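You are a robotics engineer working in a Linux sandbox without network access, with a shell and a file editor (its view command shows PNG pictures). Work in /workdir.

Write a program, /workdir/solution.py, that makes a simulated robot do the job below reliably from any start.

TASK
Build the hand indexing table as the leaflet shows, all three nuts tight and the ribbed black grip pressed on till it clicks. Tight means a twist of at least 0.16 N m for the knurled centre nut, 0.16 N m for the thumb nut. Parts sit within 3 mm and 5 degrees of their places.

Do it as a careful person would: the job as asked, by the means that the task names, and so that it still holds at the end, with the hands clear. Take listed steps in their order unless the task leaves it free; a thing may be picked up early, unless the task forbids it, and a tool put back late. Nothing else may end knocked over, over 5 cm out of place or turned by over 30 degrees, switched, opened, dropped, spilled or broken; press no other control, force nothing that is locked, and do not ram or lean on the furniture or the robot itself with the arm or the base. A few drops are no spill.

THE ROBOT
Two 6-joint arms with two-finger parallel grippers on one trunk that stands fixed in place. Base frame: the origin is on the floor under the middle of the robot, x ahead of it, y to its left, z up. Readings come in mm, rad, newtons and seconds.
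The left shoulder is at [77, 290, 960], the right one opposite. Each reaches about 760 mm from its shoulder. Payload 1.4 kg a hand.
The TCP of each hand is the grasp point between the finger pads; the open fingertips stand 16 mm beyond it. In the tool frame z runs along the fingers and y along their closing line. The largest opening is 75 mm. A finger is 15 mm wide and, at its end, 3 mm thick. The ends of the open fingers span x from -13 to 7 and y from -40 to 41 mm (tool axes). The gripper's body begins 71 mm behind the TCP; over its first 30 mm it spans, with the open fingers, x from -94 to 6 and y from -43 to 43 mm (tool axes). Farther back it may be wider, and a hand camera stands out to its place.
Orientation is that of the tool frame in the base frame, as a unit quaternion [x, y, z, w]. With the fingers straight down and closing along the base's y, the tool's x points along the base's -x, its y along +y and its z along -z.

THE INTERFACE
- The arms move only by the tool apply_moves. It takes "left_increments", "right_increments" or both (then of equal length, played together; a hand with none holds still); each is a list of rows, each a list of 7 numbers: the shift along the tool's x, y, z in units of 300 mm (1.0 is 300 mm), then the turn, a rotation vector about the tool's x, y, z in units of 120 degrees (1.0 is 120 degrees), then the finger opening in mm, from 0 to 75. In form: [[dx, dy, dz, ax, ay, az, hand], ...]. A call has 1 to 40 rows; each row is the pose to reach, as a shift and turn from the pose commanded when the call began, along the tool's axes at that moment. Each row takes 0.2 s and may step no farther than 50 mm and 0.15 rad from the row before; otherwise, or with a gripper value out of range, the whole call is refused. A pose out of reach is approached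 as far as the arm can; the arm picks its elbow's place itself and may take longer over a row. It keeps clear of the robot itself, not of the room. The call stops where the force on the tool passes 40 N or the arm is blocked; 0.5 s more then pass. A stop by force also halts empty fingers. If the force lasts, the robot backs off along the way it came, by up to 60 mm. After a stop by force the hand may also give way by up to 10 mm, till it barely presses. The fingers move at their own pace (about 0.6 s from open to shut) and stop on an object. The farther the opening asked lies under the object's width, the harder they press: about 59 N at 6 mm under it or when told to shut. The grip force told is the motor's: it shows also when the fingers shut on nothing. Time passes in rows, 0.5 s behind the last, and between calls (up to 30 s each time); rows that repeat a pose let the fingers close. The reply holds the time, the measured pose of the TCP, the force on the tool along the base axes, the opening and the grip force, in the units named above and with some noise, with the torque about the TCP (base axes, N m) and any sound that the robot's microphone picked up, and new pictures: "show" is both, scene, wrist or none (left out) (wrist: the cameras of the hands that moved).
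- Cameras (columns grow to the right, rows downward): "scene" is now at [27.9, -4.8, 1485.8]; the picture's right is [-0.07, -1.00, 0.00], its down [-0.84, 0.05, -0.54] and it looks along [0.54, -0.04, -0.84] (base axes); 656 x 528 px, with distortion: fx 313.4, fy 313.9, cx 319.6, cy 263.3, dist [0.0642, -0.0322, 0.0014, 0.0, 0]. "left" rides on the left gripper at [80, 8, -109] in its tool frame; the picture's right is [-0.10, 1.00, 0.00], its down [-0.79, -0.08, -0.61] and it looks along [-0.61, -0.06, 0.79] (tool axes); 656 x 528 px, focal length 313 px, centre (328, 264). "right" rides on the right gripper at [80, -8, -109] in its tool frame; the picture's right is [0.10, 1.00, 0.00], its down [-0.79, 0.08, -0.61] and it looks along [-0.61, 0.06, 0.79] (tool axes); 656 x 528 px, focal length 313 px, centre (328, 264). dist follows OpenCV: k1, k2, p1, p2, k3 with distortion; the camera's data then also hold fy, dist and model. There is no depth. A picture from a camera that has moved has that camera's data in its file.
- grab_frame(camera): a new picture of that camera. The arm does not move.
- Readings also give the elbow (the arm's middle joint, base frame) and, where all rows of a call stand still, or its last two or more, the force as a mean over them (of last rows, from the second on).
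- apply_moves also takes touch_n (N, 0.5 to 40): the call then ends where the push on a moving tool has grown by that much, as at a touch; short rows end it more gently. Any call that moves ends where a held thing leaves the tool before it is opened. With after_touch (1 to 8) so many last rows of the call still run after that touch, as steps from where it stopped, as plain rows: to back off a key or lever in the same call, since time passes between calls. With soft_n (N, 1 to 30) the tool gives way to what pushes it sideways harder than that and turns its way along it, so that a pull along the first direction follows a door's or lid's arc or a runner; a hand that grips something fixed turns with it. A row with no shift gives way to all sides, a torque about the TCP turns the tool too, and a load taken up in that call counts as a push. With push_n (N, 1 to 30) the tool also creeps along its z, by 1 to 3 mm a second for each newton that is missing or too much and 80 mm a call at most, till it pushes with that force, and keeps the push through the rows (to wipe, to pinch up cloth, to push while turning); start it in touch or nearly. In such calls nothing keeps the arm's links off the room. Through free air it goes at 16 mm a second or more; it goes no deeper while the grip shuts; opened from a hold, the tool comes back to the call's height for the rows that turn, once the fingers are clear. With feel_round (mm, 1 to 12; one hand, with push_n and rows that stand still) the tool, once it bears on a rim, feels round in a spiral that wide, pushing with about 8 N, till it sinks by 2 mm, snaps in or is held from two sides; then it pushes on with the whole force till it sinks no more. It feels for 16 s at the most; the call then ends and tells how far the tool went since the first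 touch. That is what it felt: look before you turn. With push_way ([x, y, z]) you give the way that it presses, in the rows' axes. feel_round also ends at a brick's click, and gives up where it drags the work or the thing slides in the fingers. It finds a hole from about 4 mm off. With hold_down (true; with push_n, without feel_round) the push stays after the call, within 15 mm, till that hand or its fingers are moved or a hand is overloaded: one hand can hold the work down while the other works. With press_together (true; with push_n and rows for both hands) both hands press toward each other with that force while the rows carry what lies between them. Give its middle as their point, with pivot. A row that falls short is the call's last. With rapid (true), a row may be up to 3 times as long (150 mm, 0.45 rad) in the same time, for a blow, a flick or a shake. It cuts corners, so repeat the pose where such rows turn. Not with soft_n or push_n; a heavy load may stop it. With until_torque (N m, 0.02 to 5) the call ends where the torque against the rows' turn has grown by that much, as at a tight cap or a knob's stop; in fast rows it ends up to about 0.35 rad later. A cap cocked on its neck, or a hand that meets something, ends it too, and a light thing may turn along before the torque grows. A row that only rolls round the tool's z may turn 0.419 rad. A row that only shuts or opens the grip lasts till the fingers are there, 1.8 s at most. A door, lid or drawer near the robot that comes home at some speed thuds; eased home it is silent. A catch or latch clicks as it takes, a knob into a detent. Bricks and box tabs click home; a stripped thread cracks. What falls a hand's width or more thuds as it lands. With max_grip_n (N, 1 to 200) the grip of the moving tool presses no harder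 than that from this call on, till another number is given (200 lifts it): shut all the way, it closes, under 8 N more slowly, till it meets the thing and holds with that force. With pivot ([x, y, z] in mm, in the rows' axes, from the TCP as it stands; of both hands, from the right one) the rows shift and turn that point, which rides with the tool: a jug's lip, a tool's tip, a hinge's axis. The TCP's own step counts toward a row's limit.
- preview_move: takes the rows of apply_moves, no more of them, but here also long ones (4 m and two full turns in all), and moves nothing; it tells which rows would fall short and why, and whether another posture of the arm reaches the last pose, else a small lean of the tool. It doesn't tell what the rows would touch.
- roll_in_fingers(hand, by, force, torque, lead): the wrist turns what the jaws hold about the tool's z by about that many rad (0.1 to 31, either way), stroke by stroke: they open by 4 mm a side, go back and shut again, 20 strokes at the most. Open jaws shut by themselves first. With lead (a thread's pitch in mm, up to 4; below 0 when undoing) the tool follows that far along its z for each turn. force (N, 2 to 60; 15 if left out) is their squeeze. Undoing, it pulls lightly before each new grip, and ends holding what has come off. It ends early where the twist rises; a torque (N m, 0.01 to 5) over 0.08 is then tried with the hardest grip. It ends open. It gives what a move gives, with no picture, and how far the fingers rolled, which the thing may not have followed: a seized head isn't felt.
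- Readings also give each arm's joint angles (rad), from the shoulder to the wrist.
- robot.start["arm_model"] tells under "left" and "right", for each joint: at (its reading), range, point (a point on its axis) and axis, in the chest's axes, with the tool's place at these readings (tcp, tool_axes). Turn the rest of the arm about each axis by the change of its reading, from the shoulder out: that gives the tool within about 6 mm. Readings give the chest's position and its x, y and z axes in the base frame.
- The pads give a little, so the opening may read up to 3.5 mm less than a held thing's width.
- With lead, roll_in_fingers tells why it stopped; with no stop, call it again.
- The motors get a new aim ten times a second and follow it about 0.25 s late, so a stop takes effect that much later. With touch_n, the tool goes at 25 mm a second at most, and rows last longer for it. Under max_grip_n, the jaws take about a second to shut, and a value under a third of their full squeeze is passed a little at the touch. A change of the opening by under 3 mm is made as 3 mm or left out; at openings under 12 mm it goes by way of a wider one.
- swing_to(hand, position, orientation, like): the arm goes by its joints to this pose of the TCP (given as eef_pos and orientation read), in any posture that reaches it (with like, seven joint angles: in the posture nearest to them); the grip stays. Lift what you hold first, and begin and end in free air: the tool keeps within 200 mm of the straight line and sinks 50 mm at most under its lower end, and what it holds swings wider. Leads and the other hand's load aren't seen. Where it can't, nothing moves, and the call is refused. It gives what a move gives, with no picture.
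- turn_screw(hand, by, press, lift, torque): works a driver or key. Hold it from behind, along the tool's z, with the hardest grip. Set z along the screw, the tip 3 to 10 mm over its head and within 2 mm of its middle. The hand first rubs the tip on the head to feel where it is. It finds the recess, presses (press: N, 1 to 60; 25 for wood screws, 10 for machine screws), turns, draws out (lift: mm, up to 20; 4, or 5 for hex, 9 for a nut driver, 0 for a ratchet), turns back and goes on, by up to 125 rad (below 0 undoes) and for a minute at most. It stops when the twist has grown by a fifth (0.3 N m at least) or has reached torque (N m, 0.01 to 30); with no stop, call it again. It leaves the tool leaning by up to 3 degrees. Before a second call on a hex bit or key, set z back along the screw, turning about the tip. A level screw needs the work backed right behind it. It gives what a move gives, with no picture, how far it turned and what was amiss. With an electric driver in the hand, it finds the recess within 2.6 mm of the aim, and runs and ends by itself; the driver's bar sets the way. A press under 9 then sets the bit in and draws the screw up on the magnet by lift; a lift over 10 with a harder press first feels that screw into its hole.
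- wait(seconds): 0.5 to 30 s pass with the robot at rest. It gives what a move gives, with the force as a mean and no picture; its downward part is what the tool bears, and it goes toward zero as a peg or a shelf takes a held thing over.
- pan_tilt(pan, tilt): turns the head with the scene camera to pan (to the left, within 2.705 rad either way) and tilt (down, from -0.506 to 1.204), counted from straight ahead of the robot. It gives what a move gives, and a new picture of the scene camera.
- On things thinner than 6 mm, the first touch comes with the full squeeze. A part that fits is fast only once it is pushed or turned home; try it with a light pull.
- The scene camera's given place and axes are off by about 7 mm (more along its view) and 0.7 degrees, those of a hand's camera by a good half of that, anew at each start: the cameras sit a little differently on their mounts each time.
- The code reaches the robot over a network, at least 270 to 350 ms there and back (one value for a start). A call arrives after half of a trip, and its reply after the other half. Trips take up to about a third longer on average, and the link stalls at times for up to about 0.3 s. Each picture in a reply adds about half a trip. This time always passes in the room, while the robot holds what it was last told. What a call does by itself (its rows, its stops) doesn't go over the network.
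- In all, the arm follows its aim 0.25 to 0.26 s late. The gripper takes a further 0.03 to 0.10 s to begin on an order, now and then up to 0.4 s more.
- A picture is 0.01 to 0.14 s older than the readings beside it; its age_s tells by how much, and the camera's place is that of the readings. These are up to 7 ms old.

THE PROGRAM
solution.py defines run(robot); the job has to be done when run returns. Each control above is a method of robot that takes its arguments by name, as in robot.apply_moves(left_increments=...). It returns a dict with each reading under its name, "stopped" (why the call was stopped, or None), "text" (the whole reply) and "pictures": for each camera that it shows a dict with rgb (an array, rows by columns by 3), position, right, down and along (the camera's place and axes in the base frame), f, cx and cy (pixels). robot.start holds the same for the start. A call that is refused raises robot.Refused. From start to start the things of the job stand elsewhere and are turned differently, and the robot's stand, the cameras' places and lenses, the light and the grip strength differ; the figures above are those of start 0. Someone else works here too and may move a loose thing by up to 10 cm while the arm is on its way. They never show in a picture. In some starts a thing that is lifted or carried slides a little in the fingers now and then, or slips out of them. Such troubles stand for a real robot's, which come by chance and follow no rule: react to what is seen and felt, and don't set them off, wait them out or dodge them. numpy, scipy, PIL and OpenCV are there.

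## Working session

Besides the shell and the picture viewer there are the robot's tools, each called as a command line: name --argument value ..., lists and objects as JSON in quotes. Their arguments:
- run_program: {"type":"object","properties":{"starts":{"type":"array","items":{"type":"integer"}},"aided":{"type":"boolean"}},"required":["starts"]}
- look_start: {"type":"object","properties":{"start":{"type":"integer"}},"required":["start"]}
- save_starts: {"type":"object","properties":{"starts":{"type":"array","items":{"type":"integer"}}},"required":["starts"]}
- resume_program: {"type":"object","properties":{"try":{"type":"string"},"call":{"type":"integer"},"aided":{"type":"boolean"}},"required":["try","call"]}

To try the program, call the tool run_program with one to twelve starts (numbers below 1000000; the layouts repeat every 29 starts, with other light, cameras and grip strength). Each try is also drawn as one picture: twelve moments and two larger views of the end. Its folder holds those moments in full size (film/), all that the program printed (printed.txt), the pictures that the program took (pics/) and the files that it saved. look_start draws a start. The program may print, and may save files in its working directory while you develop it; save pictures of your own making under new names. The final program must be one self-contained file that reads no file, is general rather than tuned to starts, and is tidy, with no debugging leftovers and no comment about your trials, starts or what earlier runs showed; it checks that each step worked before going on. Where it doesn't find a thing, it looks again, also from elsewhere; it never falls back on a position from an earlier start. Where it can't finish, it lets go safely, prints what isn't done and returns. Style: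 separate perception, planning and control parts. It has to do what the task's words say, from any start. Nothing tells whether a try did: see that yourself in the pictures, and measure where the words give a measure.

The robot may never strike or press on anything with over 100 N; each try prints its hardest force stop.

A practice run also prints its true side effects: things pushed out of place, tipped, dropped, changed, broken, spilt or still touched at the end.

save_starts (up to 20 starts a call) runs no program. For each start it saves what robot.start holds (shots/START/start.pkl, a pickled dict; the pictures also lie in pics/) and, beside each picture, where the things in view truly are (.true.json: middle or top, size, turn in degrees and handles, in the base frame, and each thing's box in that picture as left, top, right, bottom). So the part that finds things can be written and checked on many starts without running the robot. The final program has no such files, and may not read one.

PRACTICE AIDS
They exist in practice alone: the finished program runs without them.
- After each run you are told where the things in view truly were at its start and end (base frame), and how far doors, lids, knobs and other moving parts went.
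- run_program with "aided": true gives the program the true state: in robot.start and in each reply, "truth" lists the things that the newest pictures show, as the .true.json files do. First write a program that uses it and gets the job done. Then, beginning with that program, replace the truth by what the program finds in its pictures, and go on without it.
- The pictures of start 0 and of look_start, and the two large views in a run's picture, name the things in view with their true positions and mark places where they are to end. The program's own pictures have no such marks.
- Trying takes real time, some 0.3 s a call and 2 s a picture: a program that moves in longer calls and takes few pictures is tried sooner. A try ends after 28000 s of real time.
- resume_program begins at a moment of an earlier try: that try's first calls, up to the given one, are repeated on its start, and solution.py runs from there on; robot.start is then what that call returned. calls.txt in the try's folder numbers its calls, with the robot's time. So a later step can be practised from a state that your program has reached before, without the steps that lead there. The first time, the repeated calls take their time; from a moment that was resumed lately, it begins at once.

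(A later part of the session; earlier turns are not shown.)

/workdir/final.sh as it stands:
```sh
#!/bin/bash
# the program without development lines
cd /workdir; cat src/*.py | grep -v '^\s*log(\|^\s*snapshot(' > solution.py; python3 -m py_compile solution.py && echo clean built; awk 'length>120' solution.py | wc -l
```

```bash
cd /workdir; cat src/h_control.py src/i_skills.py
```

```text
# ======================================================================================
# Control I: moving one arm. Its joints are soft and stick, so rows lead the way they go.
# ======================================================================================

ROW_UNITS = np.r_[np.full(3, 300.0), np.full(3, 120 * DEG)]
STIFFNESS = np.array([75.0, 80, 80, 10, 10, 10])  # N m for each rad that a joint is off its aim
FRICTION = np.array([0.13, 0.42, 0.38, 0.24, 0.22, 0.25]) * DEG  # how far each joint trails its aim
DITHER = np.array([0.3, 1.0, 1.0, 0.6, 0.5, 0.7]) * DEG


class Trouble(Exception):
    """A step didn't go as planned; the message says what was seen or felt."""


class Stopped(Trouble):
    """The robot ended a move before its last row."""


class Miss(Trouble):
    """A part that is still in the hand didn't go home."""


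@dataclass
class Load:
    part: Part
    width: float
    T: np.ndarray  # the part's pose in the tool's frame
    gripped: np.ndarray  # the same, when it last slid
    first: np.ndarray  # the same, when the fingers closed
    lay: np.ndarray  # its orientation in the room at that time


class Arm:
    def __init__(self, robot, side):
        start = robot.start
        self.robot, self.side, self.load = robot, side, None
        self.over = None  # the tool pose that the hand hovers for
        self.exit = None  # while the hand is close among things: a Stance whose pose is in free air
        self.chain = Chain(start["arm_model"][side], pose(start["chest position"], np.transpose(start["chest axes"])))
        self.read(start)
        self.model = Calibration(self.chain, inv(self.chain.forward(self.q)) @ View(start["pictures"][side]).T)
        self.aim, self.opening = self.q, min(75.0, self.width)

    def read(self, reply):
        self.reply = reply
        turn = Rotation.from_quat(reply[f"{self.side}_orientation"]).as_matrix()
        self.q = self.chain.inverse(pose(reply[f"{self.side}_eef_pos"], turn))
        self.width = reply[f"{self.side}_gripper_width"]

    @property
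    def T(self):
        return self.model.tool(self.q)

    def bodies(self):
        return [(finger_shape(round(self.width)), self.T), (WRIST, self.T)]

    @property
    def twist(self):
        """The torque about the vertical with which the hand turns something clockwise."""
        return self.reply[f"{self.side}_wrist_torque"][2]

    @property
    def point(self):
        """Where forces act, in the tool's frame: at the middle of the load."""
        return carry(self.load.T, self.load.part.kind.shape.middle) if self.load else 0 * Z

    def give(self, q, push=0 * Z):
        """How far beyond q the joints must aim to bear the load and to push with a force."""
        weight = self.load.part.kind.weight if self.load else 0
        return self.chain.torques(q, self.point, push + weight * Z) / STIFFNESS

    def play(self, path, opening=None, push=0 * Z, **options):
        """Runs rows of joints; opening and push are one value or one for each row."""
        if not np.isfinite(path).all():
            raise Trouble(f"the {self.side} arm doesn't reach that far")
        aims, openings = [self.aim], [self.opening]
        for q, width in zip(np.clip(path + self.give(path, push), *self.chain.limits.T),
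                            np.broadcast_to(self.opening if opening is None else opening, len(path))):
            count = 1 + int(max(np.divide(apart(*self.chain.forward(np.array([aims[-1], q]))), (45, 0.145))))
            aims += list(np.linspace(aims[-1], q, count + 1)[1:])
            openings += [width] * count
        for first in range(1, len(aims), 40):
            chunk = slice(first, first + 40)
            start = inv(self.chain.forward(self.aim))
            rows = [[*(to_twist(start @ T) / ROW_UNITS).tolist(), float(width)]
                    for T, width in zip(self.chain.forward(np.array(aims[chunk])), openings[chunk])]
            try:
                self.read(self.robot.apply_moves(**{f"{self.side}_increments": rows}, **options))
            except self.robot.Refused as refusal:
                raise Trouble(f"a move of the {self.side} arm was refused: {refusal}") from refusal
            self.aim, self.opening = aims[chunk][-1], openings[chunk][-1]
            short = [key for key in self.reply if key.startswith(f"{self.side} hand")]
            if self.reply["stopped"] or short:
                self.trust_readings()
                raise Stopped(f"the {self.side} arm stopped: {self.reply['stopped'] or short[0]}")

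    def lead(self, path):
        """The rows that make the joints follow a path in spite of their friction."""
        path = np.vstack([self.q, path])
        stuck, rows = np.zeros(6), []
        for before, q in zip(path, path[1:]):
            stuck = np.clip(stuck + 3 * (q - before), -FRICTION, FRICTION)
            rows.append(q + stuck)
        return np.array(rows)

    def glide(self, waypoints, opening=None, step=32):
        """Goes through joint waypoints, easing in and out."""
        points = np.vstack([self.q] + list(waypoints))
        lengths = np.r_[0, np.cumsum((np.abs(np.diff(points, axis=0)) * JOINT_LEVERS).max(1) + 1e-6)]
        fine = np.array([np.interp(np.linspace(0, lengths[-1], 60), lengths, joint) for joint in points.T]).T
        tools = self.chain.forward(fine)
        steps = [max(d / step, a / 0.1) for d, a in (apart(A, B) for A, B in zip(tools, tools[1:]))]
        effort = np.r_[0, np.cumsum(steps) + 1e-9 * np.arange(1, 60)]
        count = int(effort[-1]) + 3
        speed = np.minimum(1, np.minimum(np.arange(count) + 0.5, count - 0.5 - np.arange(count)) / 2)
        marks = np.cumsum(speed) / speed.sum() * effort[-1]
        self.play(self.lead(np.array([np.interp(marks, effort, joint) for joint in fine.T]).T), opening)

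    def straight(self, T, step):
        """Joints along the straight line from here to a tool pose."""
        here = self.T
        turn, count = rotvec(here[:3, :3].T @ T[:3, :3]), int(np.ceil(max(np.divide(apart(here, T), (step, 0.05)))))
        shares = np.linspace(0, 1, max(count, 1) + 1)[1:]
        return self.model.joints(np.array([pose((1 - s) * here[:3, 3] + s * T[:3, 3], here[:3, :3] @ rot(turn * s))
                                           for s in shares]))

    def line(self, T, step=10, opening=None, **options):
        self.play(self.lead(self.straight(T, step)), opening, **options)

    def settle(self, T, opening=None):
        """Goes to a near pose and shakes the friction out; what is left is the command's own error."""
        q = self.model.joints(T)
        swings = np.repeat([1, -0.8, 0.62, -0.46, 0.32, -0.2, 0], 2)[:-1]
        self.play(np.vstack([self.straight(T, 12), q + swings[:, None] * DITHER]), opening)
        if apart(self.T, T)[0] > 12:
            raise Stopped(f"the {self.side} hand is held off its way")
        self.trust_readings()

    def trust_readings(self):
        """Takes the place where the free arm has come to rest for the one that it was told."""
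        self.aim = self.q + self.give(self.q)

    def wiggle(self, T, way, level):
        """Presses the load along a way while it circles and rocks about a pose, the more the higher the level."""
        count = np.arange(26)
        swell = np.minimum(1, np.minimum(count + 1, 25 - count) / 5)[:, None]
        u = unit(np.cross(way, X))
        circle, rock = (swell * (np.outer(np.cos(a), u) + np.outer(np.sin(a), np.cross(way, u)))
                        for a in (count * 2 * np.pi / 7, count * 2 * np.pi / -11))
        rock = 0.5 * rock + np.outer(np.sin(count * 2 * np.pi / 9), way) * swell
        centre = carry(T, self.point)
        tools = [pose(centre + 1.3 * level * c, rot(r * (0.6 + 0.5 * level) * DEG)) @ pose(-centre) @ T
                 for c, r in zip(circle, rock)]
        self.play(self.lead(self.model.joints(np.array(tools))), push=(1.5 + 0.8 * level) * way)

    def slide(self, T, push):
        """Draws the load to a pose while it pushes with a force."""
        path = np.linspace(self.q, self.model.joints(T), 4)[[0, 1, 2, 3, 3]]
        self.play(self.lead(path), push=push)

    def fingers(self, opening, **options):
        """Moves the fingers while the arm stays where it is and pushes on nothing."""
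        self.play(np.array([self.q] * 4), opening, **options)

    def view(self):
        view = View(self.robot.grab_frame(camera=self.side)["pictures"][self.side])
        self.q = self.chain.inverse(view.T @ inv(self.model.nominal_mount))
        return view


# ======================================================================================
# Control II: what a hand can do with a part, each thing checked by sight or touch
# ======================================================================================

TIGHT = 0.26  # N m as read at the wrist: the 0.16 that is asked for, the wrist's friction and a margin


class Hands:
    def __init__(self, robot, world):
        self.world, self.arms = world, [Arm(robot, side) for side in ("left", "right")]
        self.strategist = Strategist(world, self.arms)

    def planner(self, arm, part=None):
        others = [body for other in self.arms if other is not arm for body in other.bodies()]
        return Planner(arm, self.world.bodies(part) + others)

    def look(self, arm):
        eye = Eye(arm, arm.view(), self.world)
        eye.see_base()
        return eye

    def sight(self, arm, goal):
        """Looks at the held part; returns the tool's pose that brings it to goal."""
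        if not self.look(arm).see_load():
            raise Trouble("it isn't seen in the fingers")
        return goal @ inv(arm.load.T)

    def travel(self, arm, T, opening=75):
        """Takes a hand through free air; empty fingers that are wider than opening close to that."""
        load = arm.load and (arm.load.part.kind.shape, arm.load.T)
        target, opening = arm.model.joints(T), min(opening, arm.opening)
        width = arm.width if load else opening
        route = np.isfinite(target).all() and self.planner(arm).route(arm.q, target, width, load)
        if not route:
            raise Trouble(f"there is no free way for the {arm.side} arm")
        arm.exit = arm.over = None
        try:
            arm.glide(route, opening)
            log('  travel', arm.side, len(route), 'off %.1f' % apart(arm.T, T)[0])
            if apart(arm.T, T)[0] > 25:
                raise Stopped(f"the {arm.side} hand is held off its way")
        except Stopped:
            arm.exit = Stance(shifted(arm.T, 45 * Z), Z, opening)
            raise
        if apart(arm.T, T)[0] > 10:
            arm.trust_readings()

    @staticmethod
    def park_pose(arm):
        foot = arm.chain.points[0]
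        return pose([foot[0] + 200, 1.45 * foot[1], 1000], np.diag([-1.0, 1, -1]))

    def park(self, but=None):
        for arm in self.arms:
            if arm is not but and apart(arm.T, self.park_pose(arm))[0] > 50:
                self.travel(arm, self.park_pose(arm))

    def look_at(self, point, yaw=0):
        """A look at a point with whichever hand gets there best; None if neither does."""
        arm, T = self.strategist.viewpoint(point, yaw) or (None, None)
        if arm is None:
            return None
        self.park(but=arm)
        self.travel(arm, T)
        return self.look(arm)

    def stand_off(self, plan, distances, room):
        """The nearest of some poses on the way in to a part at which the hand has room."""
        planner, pick = self.planner(plan.arm), plan.pick
        stops = [T for T in (shifted(pick.T, d * pick.back) for d in distances) if np.isfinite(planner.strain(T))]
        return max(stops, key=lambda T: planner.clearance(T, pick.opening, enough=room),
                   default=shifted(pick.T, distances[0] * pick.back))

    def hover(self, plan):
        """Brings a hand over a part and looks where that and its neighbours truly lie."""
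        arm, part = plan.arm, plan.part
        self.park(but=arm)
        self.travel(arm, self.stand_off(plan, (70, 95, 120), 10), plan.pick.opening)
        arm.over, eye = plan.pick.T, self.look(arm)
        if not (eye.see_part(part, 30) or eye.see_part(part, 140)):
            part.lose(part.T)
            raise Trouble("it isn't where it was")
        eye.see_around(part.middle, but=part)

    def close_in(self, plan):
        """Takes a last, near look at a part; returns the tool's pose for taking it."""
        arm, part, before = plan.arm, plan.part, plan.part.T
        arm.exit, arm.over = plan.pick._replace(T=arm.T), None
        arm.settle(self.stand_off(plan, (28, 42, 56, 70), AMPLE), plan.pick.opening)
        if not self.look(arm).see_part(part, 12) or np.any(np.greater(apart(before, part.T), (6, 0.25))):
            raise Trouble("it doesn't lie as it did a moment ago")
        return part.T @ inv(before) @ plan.pick.T

    def drag(self, plan):
        """Presses the shut fingertips on a part and draws it over the bench."""
        arm, part, length = plan.arm, plan.part, np.linalg.norm(plan.by)
        target, press = self.close_in(plan), min(3 + part.mishaps.total(), 7)
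        arm.line(shifted(target, 4 * Z), 5)
        arm.line(shifted(target, -5 * Z), 2)
        start, before = pose([*target[:2, 3], arm.T[2, 3]], target[:3, :3]), part.T
        log('   touch', (arm.T - target)[:3, 3].round(1), 'by', plan.by.round(0))
        path = arm.model.joints(np.array([shifted(start, s * plan.by) for s in np.linspace(0, 1, int(length / 3))]))
        try:
            arm.play(arm.lead(path), push=0.5 * (press + part.kind.weight) * unit(plan.by) - press * Z)
            arm.play(np.array([arm.q] * 2))
        finally:
            part.T = shifted(before, (arm.T - start)[:3, 3] * [1, 1, 0])
            part.dragged, part.handled = part.dragged + length, True
            arm.exit = plan.leaving._replace(T=shifted(arm.T, 12 * Z + 65 * plan.leaving.back))
        arm.line(shifted(arm.T, 12 * Z), 3)
        self.back_out(arm)
        if not self.look(arm).see_part(part, 20 + length):
            part.lose(part.T)
            raise Trouble("it isn't seen where it was drawn to")
        log('   dragged', (part.T - before)[:3, 3].round(1), 'turned %.0f' % (apart(before, part.T)[1] / DEG))
        part.dragged += apart(before, part.T)[0] - length
        if apart(before, part.T)[0] < 0.3 * length:
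            raise Trouble("the fingertips slide over it")

    def grasp(self, plan):
        """Goes down on a part from over it and closes the fingers."""
        arm, part, hold = plan.arm, plan.part, inv(plan.part.T) @ plan.pick.T
        target = self.close_in(plan)
        arm.line(target, 6)
        for _ in range(2):
            if apart(arm.T, target)[0] > 1.5:
                arm.line(target)
        at = inv(arm.T) @ part.T
        arm.fingers(0, max_grip_n=70 if part.kind.weight > 1 else 45)
        if abs(arm.width + 0.5 - plan.grasp.width) > 3:
            raise Trouble(f"the fingers closed to {arm.width} mm instead of {plan.grasp.width}")
        held = from_twist(to_twist(at @ hold) * [1, 0, 1, 0, 1, 0]) @ inv(hold)
        log('   gripped', arm.width, arm.reply[arm.side + '_grasp_force'], 'room %.1f' % plan.pick.room)
        arm.load = Load(part, arm.width, held, held, held, part.T[:3, :3])
        self.world.lift(part)
        arm.exit = Stance(shifted(arm.T, 25 * Z), Z, plan.pick.opening)

    def present(self, arm, stance, goal):
        """Brings the held part to just before its seat's entry."""
        kind = arm.load.part.kind
        entry = -kind.way * (kind.entry + 4)
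        if apart(self.sight(arm, goal), stance.T)[1] > 15 * DEG:
            raise Trouble("it has swung round in the fingers")
        self.travel(arm, shifted(stance.T, entry + 25 * stance.back))
        for _ in range(2):
            seated = self.sight(arm, goal)
            if np.any(np.greater(apart(seated, stance.T), (4, 5 * DEG))) and self.planner(arm).clearance(
                    seated, arm.width + 5) < 0:
                raise Trouble("it has slid too far in the fingers")
            aside = np.linalg.norm(np.cross((seated - arm.T)[:3, 3], kind.way))
            if aside < 1.2 and apart(arm.T, shifted(seated, entry))[0] < 4:
                break
            arm.settle(shifted(seated, entry))

    def feed(self, arm, goal, tolerance=2.0):
        """Feeds the held part along its way to goal. Where it bears on a rim it is slid towards the middle, where it
        jams it is wiggled."""
        def offset():
            whole = (goal - arm.T @ arm.load.T)[:3, 3]
            return whole @ way, whole - way * (whole @ way)

        seated, way, force, stuck = goal @ inv(arm.load.T), arm.load.part.kind.way, 0.5, 0
        for _ in range(50):
            before, aside = offset()
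            guess = 0.12 * stuck * rot(way * 2.4 * stuck) @ X
            toward = unit(aside + guess)
            if not stuck:
                step = min(14, before + 6)
                arm.line(shifted(seated, way * (step - before)), 2.5)
            elif stuck % 3 == 0 or (stuck == 1 and np.linalg.norm(aside) < 0.6):
                arm.wiggle(shifted(seated, -way * before), way, min(1 + stuck // 4, 4))
            else:
                arm.slide(shifted(seated, guess + 0.8 * toward - way * before), 2 * way + force * toward)
            free = before - offset()[0] > (2.5 if stuck else step - 5) and offset()[0] > tolerance
            if not free:
                seated = self.sight(arm, goal)
                log('   feed', stuck, 'depth %.1f' % offset()[0], 'aside', offset()[1].round(1), 'f %.2f' % force, 'off %.1f' % depth_off(arm.T @ arm.load.T, goal, way, arm.model.camera(arm.q)[:3, 3]))
                if offset()[0] < 5 and depth_off(arm.T @ arm.load.T, goal, way, arm.model.camera(arm.q)[:3, 3]) < tolerance:
                    return
                if stuck % 3:
                    force = np.clip(force + np.clip(0.15 * ((offset()[1] + guess) @ toward + 0.8), -0.4, 0.35), 0.2, 2.5)
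            stuck = 0 if free else stuck + 1
            if stuck > 18:
                break
        raise Miss(f"it stays {offset()[0]:.0f} mm short of its seat")

    @staticmethod
    def is_fast(arm, way):
        """Whether the held part withstands a light pull against the way it went on."""
        arm.play(np.array([arm.q] * 2))
        before = arm.T
        arm.line(shifted(before, -8 * way), 2.5)
        given = (before - arm.T)[:3, 3] @ way
        log('   pull', given)
        if given < 4.2:
            arm.line(before, 2.5)
        return given < 4.2

    def press_on(self, arm, goal):
        """Slides the held grip on its shaft and pushes ever harder till it clicks."""
        way = arm.load.part.kind.way
        self.feed(arm, shifted(goal, -7 * way))
        ramp_up_and_down = np.interp(range(12), [-1, 4, 6, 11], [0, 1, 1, 0])[:, None]
        for force in (4, 18, 24, 30):
            q = arm.model.joints(self.sight(arm, goal))
            with suppress(Stopped):
                arm.play(np.array([q] * 12), push=force * ramp_up_and_down * way, max_grip_n=200)
            if any(sound in str(arm.reply.get("heard")) for sound in ("snap", "click")):
                return
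        if not self.is_fast(arm, way):
            raise Miss("it doesn't click on")

    def start_nut(self, arm, goal):
        """Sets the held nut on its stud and gives it a first turn."""
        part = arm.load.part
        self.feed(arm, shifted(goal, (part.kind.entry - 1.5) * Z), 2.5)
        T = shifted(goal @ inv(arm.load.T), (part.kind.entry - 3) * Z)
        tools, first = self.planner(arm, part).stroke(T, goal[:3, 3], arm.width + 6)
        log('   first stroke', len(tools), first)
        arm.play(arm.lead(arm.model.joints(tools[first:])), push=-Z, max_grip_n=part.kind.squeeze)
        arm.exit = arm.exit._replace(T=shifted(arm.T, 15 * Z))
        if not self.is_fast(arm, -Z):
            raise Miss("it doesn't catch its thread")

    def tighten(self, part):
        """Turns a nut down its stud stroke by stroke till it is tight; returns the arm that did it."""
        arm, grasp, tools = self.strategist.screwing(part) or (None, None, None)
        if arm is None:
            raise Trouble("there is no room to turn it")
        part.mishaps[arm.side] += 1
        opening, squeeze, middle = grasp.width + 10, part.kind.squeeze, len(tools) // 2
        log('   stroke', arm.side, len(tools), grasp.cost)
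        self.park(but=arm)
        self.travel(arm, shifted(tools[middle], 40 * Z), opening)
        self.look(arm)
        arm.settle(shifted(tools[middle], 22 * Z), opening)
        self.look(arm)
        q = arm.model.joints(tools)
        try:
            arm.line(tools[middle], 5)
            for _ in range(12 * 48 // len(q)):
                if self.turn(arm, q, grasp.width, squeeze) > 0.11:
                    twist = self.try_twist(arm, q[max(0, middle - 3):], grasp.width, squeeze)
                    if twist >= TIGHT:
                        return arm
                    squeeze += 6 * (twist > 0.15)
            raise Trouble("it doesn't get tight")
        finally:
            arm.exit = Stance(shifted(arm.T, 35 * Z), Z, opening)

    @staticmethod
    def swing_back(arm, stroke):
        """Takes the open fingers back along a stroke to its start."""
        arm.play(arm.lead(stroke[np.abs(stroke - arm.q).sum(1).argmin()::-1]))

    def turn(self, arm, stroke, width, squeeze):
        """Grips a nut at the start of a stroke, turns and opens; returns the twist that was felt at the end."""
        self.swing_back(arm, stroke)
        try:
            arm.play(arm.lead(np.vstack([stroke[:1], stroke[:1], stroke])), 0, max_grip_n=squeeze)
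            twist = arm.twist
        except Stopped:  # the robot takes fingers that slip far round a nut for a lost hold
            twist = np.inf
        log('   turn', twist, 'lag', ((arm.aim - arm.q) / DEG).round(1), 'w', arm.width, arm.reply[arm.side + '_grasp_force'])
        if abs(arm.width + 0.5 - width) > 3:
            raise Trouble(f"the fingers closed to {arm.width} mm instead of {width}")
        arm.play(np.array([arm.q] * 2), width + 10)
        return twist

    def try_twist(self, arm, stroke, width, squeeze):
        """Turns a nut on in small steps; returns the greatest twist that it withstood."""
        self.swing_back(arm, stroke)
        arm.fingers(0, max_grip_n=squeeze)
        twists = []
        for before, q in zip(stroke, stroke[1:9]):
            with suppress(Stopped):
                arm.play(arm.lead(np.linspace(before, q, 3)[1:]))
                twists.append(arm.twist)
            if max(twists, default=0) >= TIGHT:
                break
        log('   twists', twists)
        arm.play(np.array([arm.q] * 2), width + 10)
        return max(twists, default=0)

    def release(self, arm, stance, place):
        """Lets go of the held part, which then is at a place, and backs out."""
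        arm.load.part.T, arm.load = place, None
        arm.play(np.array([arm.q] * 2))
        arm.exit = stance._replace(T=shifted(arm.T, 70 * stance.back))
        self.back_out(arm)

    @staticmethod
    def back_out(arm):
        """Draws a hand out to free air, with the fingers open unless they hold a part."""
        way_out, arm.exit = arm.exit, None
        if way_out and not arm.load:
            arm.fingers(way_out.opening)
        if way_out:
            path = arm.straight(pose(way_out.T[:3, 3], arm.T[:3, :3]), 5)
            path = path[np.isfinite(path).all(1)]
            if len(path):
                arm.play(arm.lead(path[np.r_[:min(5, len(path) - 1), 5:len(path) - 1:2, len(path) - 1]]))

    def lay(self, arm, stance):
        """Lays the held part on the bench; one that has swung in the fingers swings back as it is set down."""
        def droop(T):
            return BENCH - carry(stance.T @ T, part.kind.shape.corners)[:, 2].min()

        part, load = arm.load.part, arm.load
        self.look(arm).see_load()
        self.travel(arm, shifted(stance.T, (28 + max(0, droop(load.T))) * Z))
        self.look(arm).see_load()
        arm.exit = stance._replace(T=arm.T, back=Z)
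        held = load.T if droop(load.T) < 6 else load.first
        arm.line(shifted(stance.T, (droop(held) - 2.5) * Z), 4)
        part.lose(arm.T @ held)
        self.release(arm, stance, level(part.last, part.rest.T))
        if not self.look(arm).see_part(part, 40):
            part.lose(part.last)
```

```bash
cd /workdir; cat src/j_job.py dbg.py; cat t3.py sim.py lw.py ed.py lg.sh
```

```text
# ======================================================================================
# The job: the leaflet's steps in their order, each taken up again after a trouble
# ======================================================================================

ATTEMPTS = 10  # troubles in one step
MOVES = 30  # things done in one step


class Job:
    def __init__(self, robot):
        self.robot, self.world = robot, World()
        self.hands = Hands(robot, self.world)

    def overview(self, pan=0.05, tilt=1.0):
        view = View(self.robot.pan_tilt(pan=pan, tilt=tilt)["pictures"]["scene"])
        return view, [body for arm in self.hands.arms for body in arm.bodies()]

    def get_ready(self):
        for arm in self.hands.arms:
            Eye(arm, View(self.robot.start["pictures"][arm.side]), self.world).see_hand()
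            arm.glide([arm.model.joints(self.hands.park_pose(arm))], 75)
        for pan, tilt in ((0.05, 1.0), (0.25, 0.9), (-0.2, 0.9), (0.05, 0.75)):
            view, hands = self.overview(pan, tilt)
            if self.world.find_fixtures(view, hands):
                break
        else:
            raise Trouble("the table's base and the leaflet aren't to be seen")
        self.world.survey(view, hands)
        for arm in self.hands.arms:
            self.calibrate(arm)
            self.hands.park()

    def calibrate(self, arm):
        """Lets a hand look at the base from several sides."""
        target, good = carry(self.world.base, [-15, 0, 15]), 0
        for yaw, distance in ((0, 270), (0, 230), (60, 230), (25, 210), (-60, 230), (-25, 210), (0, 200), (40, 250)):
            planner = self.hands.planner(arm)
            views = [planner.outlook(target, distance, yaw, lean) for lean in range(5 + 15 * (good % 2), 50, 5)]
            views = [T for T in views if np.isfinite(planner.strain(T)) and planner.clearance(T, 75) > 8]
            if views and good < 5:
                self.hands.travel(arm, views[0])
                eye = Eye(arm, arm.view(), self.world)
                good += eye.see_base()
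                eye.see_hand()
        if good < 3:
            raise Trouble(f"the {arm.side} camera doesn't make out the base")

    def inspect(self):
        """Lets a hand's camera check a part that only the head has seen; tells whether there was one."""
        part = min((part for part in self.world.parts if part.loose and not part.checked),
                   key=lambda part: part.T[1, 3], default=None)
        if part:
            point = part.middle
            eye = self.hands.look_at(point)
            if eye:
                eye.see_around(point, but=part)
            part.checked = True
            if eye and not (eye.see_part(part, 30) or eye.see_part(part, 120)):
                part.lose(None)
        return part is not None

    def hunches(self, part):
        """Poses near which a lost part may lie, and how near: where it was, where the head sees its like, and
        then all over the bench."""
        if part.last is not None:
            yield level(part.last, part.rest.T), 140
        for pan in (0.05, -0.25, 0.3):
            self.hands.park()
            yield from ((T, 30) for score, T in self.world.sightings(part, *self.overview(pan), 2) if score > 0.3)
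        for y in (0, 170, -170, 340, -340):
            for x in (110, -50, -210):
                yield shifted(part.rest.T, np.r_[self.world.base[:2, 3] + [x, y], 0]), 120

    def find(self, part):
        """Looks for a part whose place isn't known."""
        for seat in self.world.open_seats(part) if part.last is not None else ():
            if np.linalg.norm(np.cross((seat - part.last)[:3, 3], part.kind.way)) < 15:
                with suppress(Trouble):
                    part.T = part.seat = nearest(seat @ part.kind.alike, part.last)
                    self.check_seat(None, part)
                    part.fitted = not part.kind.squeeze
                if part.T is not None:
                    return
        for T, radius in self.hunches(part):
            eye = self.hands.look_at(T[:3, 3])
            part.T = T
            if eye and eye.see_part(part, radius):
                return
            part.T = None
        raise Trouble("it isn't to be found")

    def recover(self):
        """Gets the hands out into free air, and empty."""
        for arm in self.hands.arms:
            if arm.load:
                place = arm.T @ arm.load.T
                with suppress(Stopped):
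                    arm.fingers(0)
                if arm.width < arm.load.width - 6:
                    arm.load.part.lose(place)
                    arm.load = None
            if arm.exit:
                self.hands.back_out(arm)
                arm.trust_readings()
            if arm.load:
                stance = self.hands.strategist.laying(arm)
                if stance is None:
                    raise Trouble("there is no place to lay it down")
                self.hands.lay(arm, stance)

    def check_seat(self, arm, part, height=0.0):
        """Makes sure by sight that a part sits on its seat, or no higher over it than given."""
        seat, seen = part.seat, None
        for yaw in (None if arm else 0, 50, -50):
            eye = self.hands.look(arm) if yaw is None else self.hands.look_at(seat[:3, 3], yaw)
            short = eye and eye.see_seated(part)
            log('   seat', part.kind.name, short)
            if short is not None and short < height + 2.5:
                return
            T = eye and eye.see_near(part, shifted(seat, -part.kind.way * (short or 0)))
            seen = seen if T is None else T
        part.lose(seat)
        if seen is not None:
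            part.T, part.rest, part.checked = seen, None, True
        raise Trouble("it isn't seen on its seat" if seen is None else "it doesn't sit right")

    def install(self, plan):
        """Takes the held part to its seat and leaves it there."""
        hands, arm, part, goal = self.hands, plan.arm, plan.part, plan.goal
        kind = part.kind
        for attempt in range(3):
            if attempt or np.linalg.norm(np.cross((goal - arm.T @ arm.load.T)[:3, 3], kind.way)) > 3:
                hands.back_out(arm)
                hands.present(arm, plan.place, goal)
            arm.exit = plan.place._replace(T=shifted(goal @ inv(arm.load.T), -kind.way * (kind.entry + 8)))
            try:
                (hands.start_nut if kind.squeeze else hands.press_on if kind is GRIP else hands.feed)(arm, goal)
                break
            except Miss as miss:
                log('MISS', miss)
                if attempt == 2:
                    raise
        part.seat, part.rest = goal, None
        hands.release(arm, plan.place._replace(back=Z) if kind.squeeze else plan.place, goal)
        self.check_seat(arm, part, kind.entry if kind.squeeze else 0)

    def approach(self, choose):
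        """Hovers over parts till the plan that choose() gives suits what the hand's camera sees."""
        plan = choose()
        for _ in range(5):
            if plan is None:
                raise Trouble("there is no way to take it")
            self.hands.hover(plan)
            before, plan = plan, choose()
            if (type(plan) is type(before) and plan.arm is before.arm and plan.part is before.part
                    and np.all(np.less(apart(before.pick.T, plan.pick.T), (15, 0.3)))):
                return plan
        raise Trouble("it shows differently at each look")

    def move(self, choose):
        """Carries out the plan that choose() gives."""
        plan = self.approach(choose)
        arm, part = plan.arm, plan.part
        log('==', part.kind.name, arm.side, 'DRAG' if isinstance(plan, Drag) else 'final' if plan.final else 'STAGE', 'lean %.0f' % (np.arccos(min(1, -plan.pick.T[2, 2])) / DEG), 't', arm.reply['time'])
        part.mishaps.update({arm.side: 0.4, "drag" if isinstance(plan, Drag) else plan.grasp: 0.6})
        if isinstance(plan, Drag):
            self.hands.drag(plan)
        else:
            self.hands.grasp(plan)
            if plan.final:
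                self.install(plan)
                part.fitted = not part.kind.squeeze
            else:
                self.hands.back_out(arm)
                self.hands.lay(arm, plan.place)
        part.mishaps.clear()

    def prepare(self):
        """Does one thing that makes the bench ready for building; tells whether there was one to do."""
        strategist = self.hands.strategist
        if self.inspect():
            return True
        for part in self.world.parts:
            if part.kind.seats and part.T is None and not part.sought:
                part.sought = True
                self.find(part)
                return True
        for part in self.world.parts:
            if part.kind.seats and part.loose and strategist.hemmed_in(part) and strategist.relocate(part):
                self.move(lambda: strategist.relocate(part))
                return True
        return False

    def advance(self, kind):
        """Does one thing that brings the parts of a kind nearer to being fitted; tells whether there was one to do."""
        strategist = self.hands.strategist
        parts = [part for part in self.world.parts if part.kind is kind and not part.fitted]
        if not parts:
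            return False
        started = [part for part in parts if part.seat is not None]
        lost = [part for part in parts if part.T is None]
        blocking = [part for part in strategist.in_the_way(kind) if strategist.relocate(part)]
        if started:
            arm = self.hands.tighten(started[0])
            self.hands.back_out(arm)
            self.check_seat(arm, started[0])
            started[0].fitted = True
        elif lost:
            self.find(lost[0])
        elif blocking:
            self.move(lambda: strategist.relocate(blocking[0]))
        else:
            self.move(lambda: strategist.fetch([part for part in parts if part.loose]))
        return True

    def persist(self, name, action):
        """Repeats an action till it has nothing left to do, and puts things in order after each trouble."""
        troubles, muddled = 0, True
        for _ in range(MOVES):
            try:
                if muddled:
                    self.recover()
                    muddled = False
                if not action():
                    return
                snapshot(self, name)
            except Trouble as trouble:
                print(f"{name}: {trouble}")
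                log('TROUBLE', trouble)
                troubles, muddled = troubles + 1, True
                if troubles >= ATTEMPTS:
                    break
        raise Trouble(f"{name}: given up")

    def build(self):
        self.get_ready()
        with suppress(Trouble):
            self.persist("making ready", self.prepare)
        for kind in STEPS:
            self.persist(kind.name, lambda: self.advance(kind))

    def withdraw(self):
        """Leaves nothing in the fingers and takes the hands away from the table."""
        for _ in range(3):
            with suppress(Trouble):
                self.recover()
                self.hands.park()
                return


def run(robot):
    job = Job(robot)
    try:
        job.build()
    except Trouble as trouble:
        print(trouble)
    finally:
        job.withdraw()
        missing = [part.kind.name for part in job.world.parts if part.kind.seats and not part.fitted]
        print("Not fitted: " + ", ".join(missing) if missing else "The table is built.")


# ---------------- development only ----------------
import pickle as _pk, time as _tm, os as _os
np.set_printoptions(suppress=True,precision=2,linewidth=200)
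_LOG=open('log.txt','a');_FITS=[];_N=[0];_REP=[]
def log(*a):
    print(f'[{_N[0]}]',*a,file=_LOG,flush=True)
_name={id(BASE):'base',id(LEAFLET):'leaflet'}
KINDS=STEPS+[GEAR,CRADLE,STAND]
for _k in KINDS:
    _name[id(_k.shape)]=_k.name
    if _k.holder: _name[id(_k.nested)]=_k.name+'+'
def _draw(view,items,size=420):
    pts=[view.project(carry(T,visible_edges(view,s,T,o)[:,:3])) for s,T,o in items]
    al=np.vstack(pts)
    if len(al): c=(al.max(0)+al.min(0))/2;r=int(np.ptp(al,axis=0).max()/2+25)
    else: c=view.centre;r=328
    k=size/(2*r);M=np.array([[-k,0,size/2+k*c[0]],[0,-k,size/2+k*c[1]]])
    im=cv2.warpAffine((255*(view.rgb[:,:,::-1]/255)**.8).astype(np.uint8),M,(size,size),flags=cv2.INTER_CUBIC)
    for p,col in zip(pts,[(255,0,255),(255,255,0),(0,0,255),(255,0,0)]*5):
        for q in p@M[:,:2].T+M[:,2]: cv2.circle(im,tuple((q*16).astype(int).tolist()),11,col,-1,cv2.LINE_AA,4)
    return im
_locate=locate;_seen=[]
def locate(view,shape,guess,cov,others=(),reach=12):
    f=_locate(view,shape,guess,cov,others,reach);_seen.append((f,shape,guess,others));return f
def _wrap_eye(name):
    orig=getattr(Eye,name)
    def w(self,*a,**k):
        _seen.clear();t=_tm.process_time();before=self.camera.copy();r=orig(self,*a,**k)
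        if _seen:
            f,sh,g,o=max(_seen,key=lambda e:e[0].support*(e[0].count>30))
            if f.count:
                log(name,self.arm.side,_name.get(id(sh)),'ok' if r is not None and r is not False else 'NO','sup',np.array([e[0].support for e in _seen]),'n',f.count,'d',to_twist(inv(g)@f.T)*[1,1,1,57,57,57],'cam moved',(self.camera-before)[:3,3],'%.1fs'%(_tm.process_time()-t))
                im=_draw(self.view,[(sh,f.T,o)]);cv2.putText(im,f'{_N[0]} {name[4:]} {f.support:.2f}',(3,14),0,.5,(0,0,255),1);cv2.imwrite(f'o{_N[0]:04d}_{name[4:]}.jpg',im)
                _FITS.append(dict(others=[(_name[id(a)],b) for a,b in o if id(a) in _name],n=_N[0],what=name,side=self.arm.side,name=_name.get(id(sh)),T=f.T,support=f.support,cam=self.camera,q=self.q,width=self.arm.width,mount=self.model.mount(),ok=r is not None and r is not False))
        return r
    setattr(Eye,name,w)
for _n in [n for n in dir(Eye) if n.startswith('see_') and n!='see_around']: _wrap_eye(_n)
class _Spy:
    def __init__(s,r): s.r=r;s.start=r.start;s.Refused=r.Refused
    def __getattr__(s,n):
        f=getattr(s.r,n)
        def w(**k):
            rep=f(**k)
            if n!='preview_move': _N[0]+=1
            _REP.append((n,k,{a:(b if a!='pictures' else {c:{x:y for x,y in p.items() if x!='rgb'} for c,p in b.items()}) for a,b in rep.items()}))
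            odd={a:b for a,b in rep.items() if b is not None and not a.startswith(('left_','right_','chest','head','left joints','right joints')) and a not in('text','time','pictures','taken','stops so far') and not a.startswith('stopped in')}
            if odd: log(n,odd)
            return rep
        return w
def snapshot(J,tag,*more):
    r=J.robot
    class P(_pk.Pickler):
        def persistent_id(s,o):
            if o is r: return ('r',0)
            if isinstance(o,Kind): return ('k',o.name)
            if isinstance(o,Rest): return ('s',o.kind.name,o.kind.rests.index(o))
            if isinstance(o,type) and o.__name__ in globals() and o.__module__==Arm.__module__: return ('c',o.__name__)
    P(open(f'snap{_N[0]}.pkl','wb')).dump((J,_N[0],more));log('snapshot',tag)
def restore(path,robot):
    class U(_pk.Unpickler):
        def persistent_load(s,p):
            if p[0]=='r': return robot
            if p[0]=='c': return globals()[p[1]]
            k=[k for k in KINDS if k.name==p[1]][0];return k if p[0]=='k' else k.rests[p[2]] if p[0]=='s' else None if p[0]=='g' else k.holder.shape
    J,_N[0],more=U(open(path,'rb')).load()
    return (J,*more)
def finish():
    _pk.dump((_FITS,_REP),open('dbg.pkl','wb'))
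def state(arm,seated,tag):
    log(tag,'pos',(arm.T-seated)[:3,3],'tilt',rotvec(arm.T[:3,:3]@seated[:3,:3].T)/DEG,'F',arm.reply[arm.side+'_wrist_force'],'w',arm.width)
_settle=Arm.settle
def _s(self,T,opening=None):
    _settle(self,T,opening);q=self.model.joints(T)
    a=self.chain.torques(self.q,self.point,-Z)/STIFFNESS/FRICTION
    log('  settle',self.side[0],'err',(self.T-T)[:3,3].round(1),'extra weight %.2f'%(a@((self.q-q)/FRICTION)/(a@a)),'w',self.width)
Arm.settle=_s

_run=run
def run(robot):
    robot=_Spy(robot)
    try:
        if RESUME:
            J,=restore(RESUME,robot);Job.__init__=lambda self,r:self.__dict__.update(J.__dict__)
        _run(robot)
    except Exception:
        import traceback;print(traceback.format_exc()[-500:]);log(traceback.format_exc()[-700:])
    finish()
_ready=Job.get_ready
def _r(self):
    if not RESUME: _ready(self);snapshot(self,'ready')
Job.get_ready=_r
from lw import *
rng=np.random.default_rng(1)
def settle_(p,T):
    r,s=max(((r,s) for r in p.kind.rests for s in p.kind.same),key=lambda e:-(T@e[1])[2,:3]@e[0].down);p.rest=r;p.T=level(T@s,r.T)
for kind in (BEARING,SHELL,CLAMP,THUMB_NUT,GRIP,CENTRE_NUT):
  for r in kind.rests[1:]:
    for rep in range(2):
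        i=int(rng.integers(29));W,arms=world(i);W=W.foreseen(kind);S=Strategist(W,arms);p=[p for p in W.parts if p.kind is kind][0]
        xy=p.T[:2,3];W.lift(p);p.rest=r;p.T=flat(*xy,0,rng.uniform(0,6.28))@r.T;out=[];t=time.time()
        for _ in range(6):
            plan=S.fetch([p])
            if not plan: out.append('NOWAY');break
            if isinstance(plan,Drag): p.T=shifted(p.T,plan.by);out.append('drag');continue
            if plan.final: out.append('seat');break
            settle_(p,plan.goal);out.append(f'{plan.arm.side[0]}{lean(plan.pick.T)}>{lean(plan.place.T)}:{p.rest.down.astype(int)} c{plan.cost:.1f}')
        print(kind.name,r.down.astype(int),i,xy.round(),*out,'%.0fs'%(time.time()-t),flush=True)
# dry run of the planner on the true layouts
from lw import *
def apply(W,plan):
    p=plan.part
    if isinstance(plan,Drag): p.T=shifted(p.T,plan.by);p.dragged+=np.linalg.norm(plan.by);return f'DRAG[{p.kind.name} {plan.arm.side[0]} lean{lean(plan.pick.T)} by{plan.by[:2].round()} r{plan.pick.room:.1f}]'
    W.lift(p);p.T=plan.goal;p.rest=max(p.kind.rests,key=lambda r:max(-(p.T@p.kind.same)[:,2,:3]@r.down));p.T=level(nearest(p.T@p.kind.same,level(p.T,p.rest.T)),p.rest.T) if p.overturned else p.T
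    if plan.final: p.seat=plan.goal;p.fitted=True;return f'{p.kind.name.split()[-1][:3]}{plan.arm.side[0].upper()}{lean(plan.pick.T)}'+(f'(r{plan.pick.room:.1f})' if plan.pick.room<4.4 else '')
    return f'STAGE[{p.kind.name} {plan.arm.side[0]} lean{lean(plan.pick.T)} r{plan.pick.room:.1f}]'
for i in map(int,sys.argv[1:]) if sys.argv[1:] else range(29):
    W,arms=world(i);S=Strategist(W,arms);out=[];t=time.time();worst=0
    for p in W.parts[:-1]:
        for _ in range(3):
            if S.hemmed_in(p):
                plan=S.relocate(p);out.append('early '+(apply(W,plan) if plan else 'NONE '+p.kind.name))
                if not plan: break
    for k in STEPS:
        for _ in range(8):
            ps=[p for p in W.parts if p.kind is k and not p.fitted]
            if not ps: break
            t1=time.time();bl=[S.relocate(p) or out.append('STUCK '+p.kind.name) for p in S.in_the_way(k)];plan=next(filter(None,bl),None) or S.fetch(ps);worst=max(worst,time.time()-t1)
            if not plan:
                out.append('NOWAY '+k.name)
                for p in ps: W.lift(p);p.T=p.seat=W.open_seats(p)[0];p.fitted=True
            else: out.append(apply(W,plan))
    print(i,'%.0fs/%.0fs'%(time.time()-t,worst),*out,flush=True)
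# offline worlds of the 29 layouts
from dv import *
LAY=pickle.load(open('/workdir/lay29.pkl','rb'));KIND={k.name:k for k in STEPS}
lean=lambda T:int(round(np.arccos(min(1,-T[2,2]))/DEG))
def world(i):
    d=pickle.load(open(f'/workdir/shots/{i}/start.pkl','rb'));L=LAY[i];W=World();W.base,W.leaflet=L['base'],L['leaflet']
    arms=[types.SimpleNamespace(side=s,over=None,model=Calibration(Chain(d['arm_model'][s],pose(d['chest position'])),np.eye(4))) for s in('left','right')]
    for n,T in L['items']:
        k=KIND[n];p=[p for p in W.parts if p.kind is k and p.T is None][0];p.T=T
    W.parts[-1].T=pose(np.r_[W.base[:2,3]+[-100,-461],BENCH])
    return W,arms
def edit(name,*pairs):
    import glob
    p=glob.glob(f'/workdir/src/{name}*.py')[0];s=open(p).read()
    for a,b in zip(pairs[::2],pairs[1::2]):
        if isinstance(a,tuple):
            i=s.index(a[0]);j=s.index(a[1],i) if a[1] else len(s);s=s[:i]+b+s[j:]
        else:
            assert s.count(a)==1,(s.count(a),a);s=s.replace(a,b)
    open(p,'w').write(s)
#!/bin/bash
# lg.sh try from to [all]
awk -v a=${2:-0} -v b=${3:-9999} '{n=substr($1,2)+0; if(n>=a&&n<=b)print}' runs/$1/log.txt | if [ -z "$4" ]; then grep -v "see_.* ok\|snapshot\|see_neigh\|settle"; else cat; fi | cut -c1-190
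```

```bash
cd /workdir; ./final.sh; cp -r src src_bak_0940
```

```text
clean built
6
```

run_program --starts '[78,62]'

```text
start 78: the program crashed; ended at 1181 s after 449 calls; force stops 0; side effects: none; picture: runs/031_start78/film.png
truly, at the start (base frame, mm): thrust bearing middle [365.0, 280.0, 748.0], turned -2.0 degrees; worm wheel middle [563.0, 178.0, 755.0], turned 18.0 degrees; slotted face plate middle [325.0, 62.0, 753.0], turned -98.0 degrees; worm shaft middle [496.0, -55.0, 760.0], turned 12.0 degrees; half shell middle [465.0, -235.0, 748.0], turned -153.0 degrees; saddle clamp middle [485.0, 196.0, 748.0], turned 160.0 degrees; half shell middle [388.0, -236.0, 748.0], turned -148.0 degrees; saddle clamp middle [409.0, -81.0, 748.0], turned 107.0 degrees; thumb nut middle [584.0, -149.0, 747.0], turned -110.0 degrees; thumb nut middle [410.0, -167.0, 747.0], turned 81.0 degrees; knurled centre nut middle [382.0, 163.0, 747.0], turned 65.0 degrees; ribbed hand grip middle [531.0, -231.0, 764.0], turned -103.0 degrees; worm holder middle [495.0, -45.0, 751.0], turned -81.0 degrees; sample gear middle [405.0, -388.0, 749.0], turned -90.0 degrees; knob holder middle [530.0, -232.0, 744.0], turned -103.0 degrees; brown sample mailer left inner wall middle [400.0, -487.0, 741.0], turned to 0.0 degrees (shut 90.0, open 0.0)
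truly, at the end (base frame, mm): thrust bearing middle [505.0, 73.0, 762.0], turned -108.0 degrees; worm wheel middle [505.0, 73.0, 786.0], turned 3.0 degrees; slotted face plate middle [505.0, 73.0, 814.0], turned -180.0 degrees; worm shaft middle [461.0, 64.0, 777.0], turned 0.0 degrees; half shell middle [461.0, 117.0, 769.0], turned -90.0 degrees; saddle clamp middle [462.0, 29.0, 785.0], turned 90.0 degrees; saddle clamp middle [461.0, 117.0, 785.0], turned 89.0 degrees; thumb nut middle [444.0, 117.0, 800.0], turned 47.0 degrees; thumb nut middle [444.0, 29.0, 800.0], turned -135.0 degrees; knurled centre nut middle [505.0, 73.0, 841.0], turned -26.0 degrees; ribbed hand grip middle [461.0, 1.0, 777.0], turned 0.0 degrees; worm holder middle [514.0, -68.0, 751.0], turned -86.0 degrees; hand table leaflet middle [778.0, 31.0, 873.0], turned -97.0 degrees; sample gear middle [405.0, -388.0, 749.0], turned -90.0 degrees; brown sample mailer left front ear middle [315.0, -563.0, 741.0], turned to -0.0 degrees (shut 90.0, open 0.0); brown sample mailer left inner wall middle [400.0, -487.0, 741.0], turned to 0.0 degrees (shut 90.0, open 0.0)
truly, parts that move: brown sample mailer left inner wall turns from 90 (shut) to 0 (open) degrees: 0 at the start, 0 to 0 on the way, 0 at the end; brown sample mailer left front ear turns from 90 (shut) to 0 (open) degrees: -0 at the start, -0 to -0 on the way, -0 at the end; brown sample mailer left wall top turns from 90 (shut) to 0 (open) degrees: 0 at the start, 0 to 0 on the way, 0 at the end; brown sample mailer left outer wall turns from 90 (shut) to 0 (open) degrees: -0 at the start, -0 to -0 on the way, -0 at the end
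le "solution.py", line 63, in to_twist
    return np.r_[T[:3, 3], rotvec(T[:3, :3])]
                           ~~~~~~^^^^^^^^^^^
  File "solution.py", line 31, in rotvec
    return Rotation.from_matrix(R).as_rotvec()
           ~~~~~~~~~~~~~~~~~~~~^^^
  File "scipy/spatial/transform/_rotation.pyx", line 1159, in scipy.spatial.transform._rotation.Rotation.from_matrix
    u, s, vh = gufunc(a, signature=signature)
               ~~~~~~^^^^^^^^^^^^^^^^^^^^^^^^
    raise LinAlgError("SVD did not converge")
numpy.linalg.LinAlgError: SVD did not converge

During handling of the above exception, another exception occurred:

Traceback (most recent call last):
  File "solution.py", line 2296, in run
    job.withdraw()
    ~~~~~~~~~~~~^^
  File "solution.py", line 2285, in withdraw
    self.hands.park()
    ~~~~~~~~~~~~~~~^^
  File "solution.py", line 1786, in park
    if arm is not but and apart(arm.T, self.park_pose(arm))[0] > 50:
                          ~~~~~^^^^^^^^^^^^^^^^^^^^^^^^^^^^
  File "solution.py", line 89, in apart
    twist = to_twist(inv(A) @ B)
  File "solution.py", line 63, in to_twist
    return np.r_[T[:3, 3], rotvec(T[:3, :3])]
                           ~~~~~~^^^^^^^^^^^
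  File "solution.py", line 31, in rotvec
    return Rotation.from_matrix(R).as_rotvec()
           ~~~~~~~~~~~~~~~~~~~~^^^
  File "scipy/spatial/transform/_rotation.pyx", line 1159, in scipy.spatial.transform._rotation.Rotation.from_matrix
numpy.linalg.LinAlgError: SVD did not converge

start 62: the program ran to its end; ended at 1521 s after 561 calls; force stops 0; side effects: none; picture: runs/031_start62/film.png
truly, at the start (base frame, mm): thrust bearing middle [640.0, 121.0, 748.0], turned 72.0 degrees; worm wheel middle [331.0, 130.0, 755.0], turned 137.0 degrees; slotted face plate middle [478.0, 300.0, 753.0], turned -57.0 degrees; worm shaft middle [634.0, -93.0, 760.0], turned 27.0 degrees; half shell middle [657.0, -269.0, 748.0], turned 8.0 degrees; saddle clamp middle [455.0, 15.0, 748.0], turned 71.0 degrees; half shell middle [472.0, -59.0, 748.0], turned -17.0 degrees; saddle clamp middle [587.0, 223.0, 748.0], turned 77.0 degrees; thumb nut middle [546.0, -144.0, 747.0], turned 108.0 degrees; thumb nut middle [545.0, -231.0, 747.0], turned -158.0 degrees; knurled centre nut middle [346.0, 286.0, 747.0], turned -35.0 degrees; ribbed hand grip middle [442.0, -193.0, 764.0], turned -73.0 degrees; brown sample mailer left front ear middle [365.0, -513.0, 741.0], turned to -0.0 degrees (shut 90.0, open 0.0); brown sample mailer front wall middle [364.0, -633.0, 741.0], turned to 0.0 degrees (shut 90.0, open 0.0); brown sample mailer left outer wall middle [450.0, -504.0, 741.0], turned to -0.0 degrees (shut 90.0, open 0.0); brown sample mailer left wall top middle [450.0, -470.0, 741.0], turned to 0.0 degrees (shut 90.0, open 0.0)
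truly, at the end (base frame, mm): worm wheel middle [555.0, 123.0, 786.0], turned -96.0 degrees; slotted face plate middle [555.0, 123.0, 814.0], turned 0.0 degrees; worm shaft middle [511.0, 114.0, 777.0], turned 0.0 degrees; half shell middle [511.0, 79.0, 769.0], turned 90.0 degrees; saddle clamp middle [511.0, 167.0, 785.0], turned 90.0 degrees; half shell middle [511.0, 167.0, 769.0], turned 90.0 degrees; saddle clamp middle [511.0, 79.0, 785.0], turned 89.0 degrees; thumb nut middle [494.0, 167.0, 800.0], turned -95.0 degrees; thumb nut middle [494.0, 79.0, 800.0], turned 6.0 degrees; knurled centre nut middle [555.0, 123.0, 834.0], turned -143.0 degrees; ribbed hand grip middle [511.0, 51.0, 777.0], turned 0.0 degrees; brown sample mailer left front ear middle [365.0, -513.0, 741.0], turned to -0.0 degrees (shut 90.0, open 0.0); brown sample mailer left inner wall middle [450.0, -437.0, 741.0], turned to 0.0 degrees (shut 90.0, open 0.0); brown sample mailer left wall top middle [450.0, -470.0, 741.0], turned to 0.0 degrees (shut 90.0, open 0.0); brown sample mailer left outer wall middle [450.0, -504.0, 741.0], turned to -0.0 degrees (shut 90.0, open 0.0); brown sample mailer front wall middle [364.0, -633.0, 741.0], turned to 0.0 degrees (shut 90.0, open 0.0)
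truly, parts that move: brown sample mailer left front ear turns from 90 (shut) to 0 (open) degrees: -0 at the start, -0 to -0 on the way, -0 at the end; brown sample mailer front wall turns from 90 (shut) to 0 (open) degrees: 0 at the start, 0 to 0 on the way, 0 at the end; brown sample mailer left outer wall turns from 90 (shut) to 0 (open) degrees: -0 at the start, -0 to -0 on the way, -0 at the end; brown sample mailer left wall top turns from 90 (shut) to 0 (open) degrees: 0 at the start, 0 to 0 on the way, 0 at the end; brown sample mailer left inner wall turns from 90 (shut) to 0 (open) degrees: 0 at the start, 0 to 0 on the way, 0 at the end; brown sample mailer left lid wing turns from 90 (shut) to 0 (open) degrees: 0 at the start, 0 to 0 on the way, 0 at the end
half shell: it doesn't lie as it did a moment ago
worm shaft: the right arm stopped: stopped in row 2 (right hand): the arm was blocked; the commanded pose is now the measured one
worm shaft: the right arm stopped: stopped in row 11 (right hand): the arm was blocked (hand on something outside); the commanded pose is now the measured one
saddle clamp: the left arm stopped: stopped in row 6 (left hand): the held thing left the tool; the commanded pose is now the measured one
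The table is built.
```

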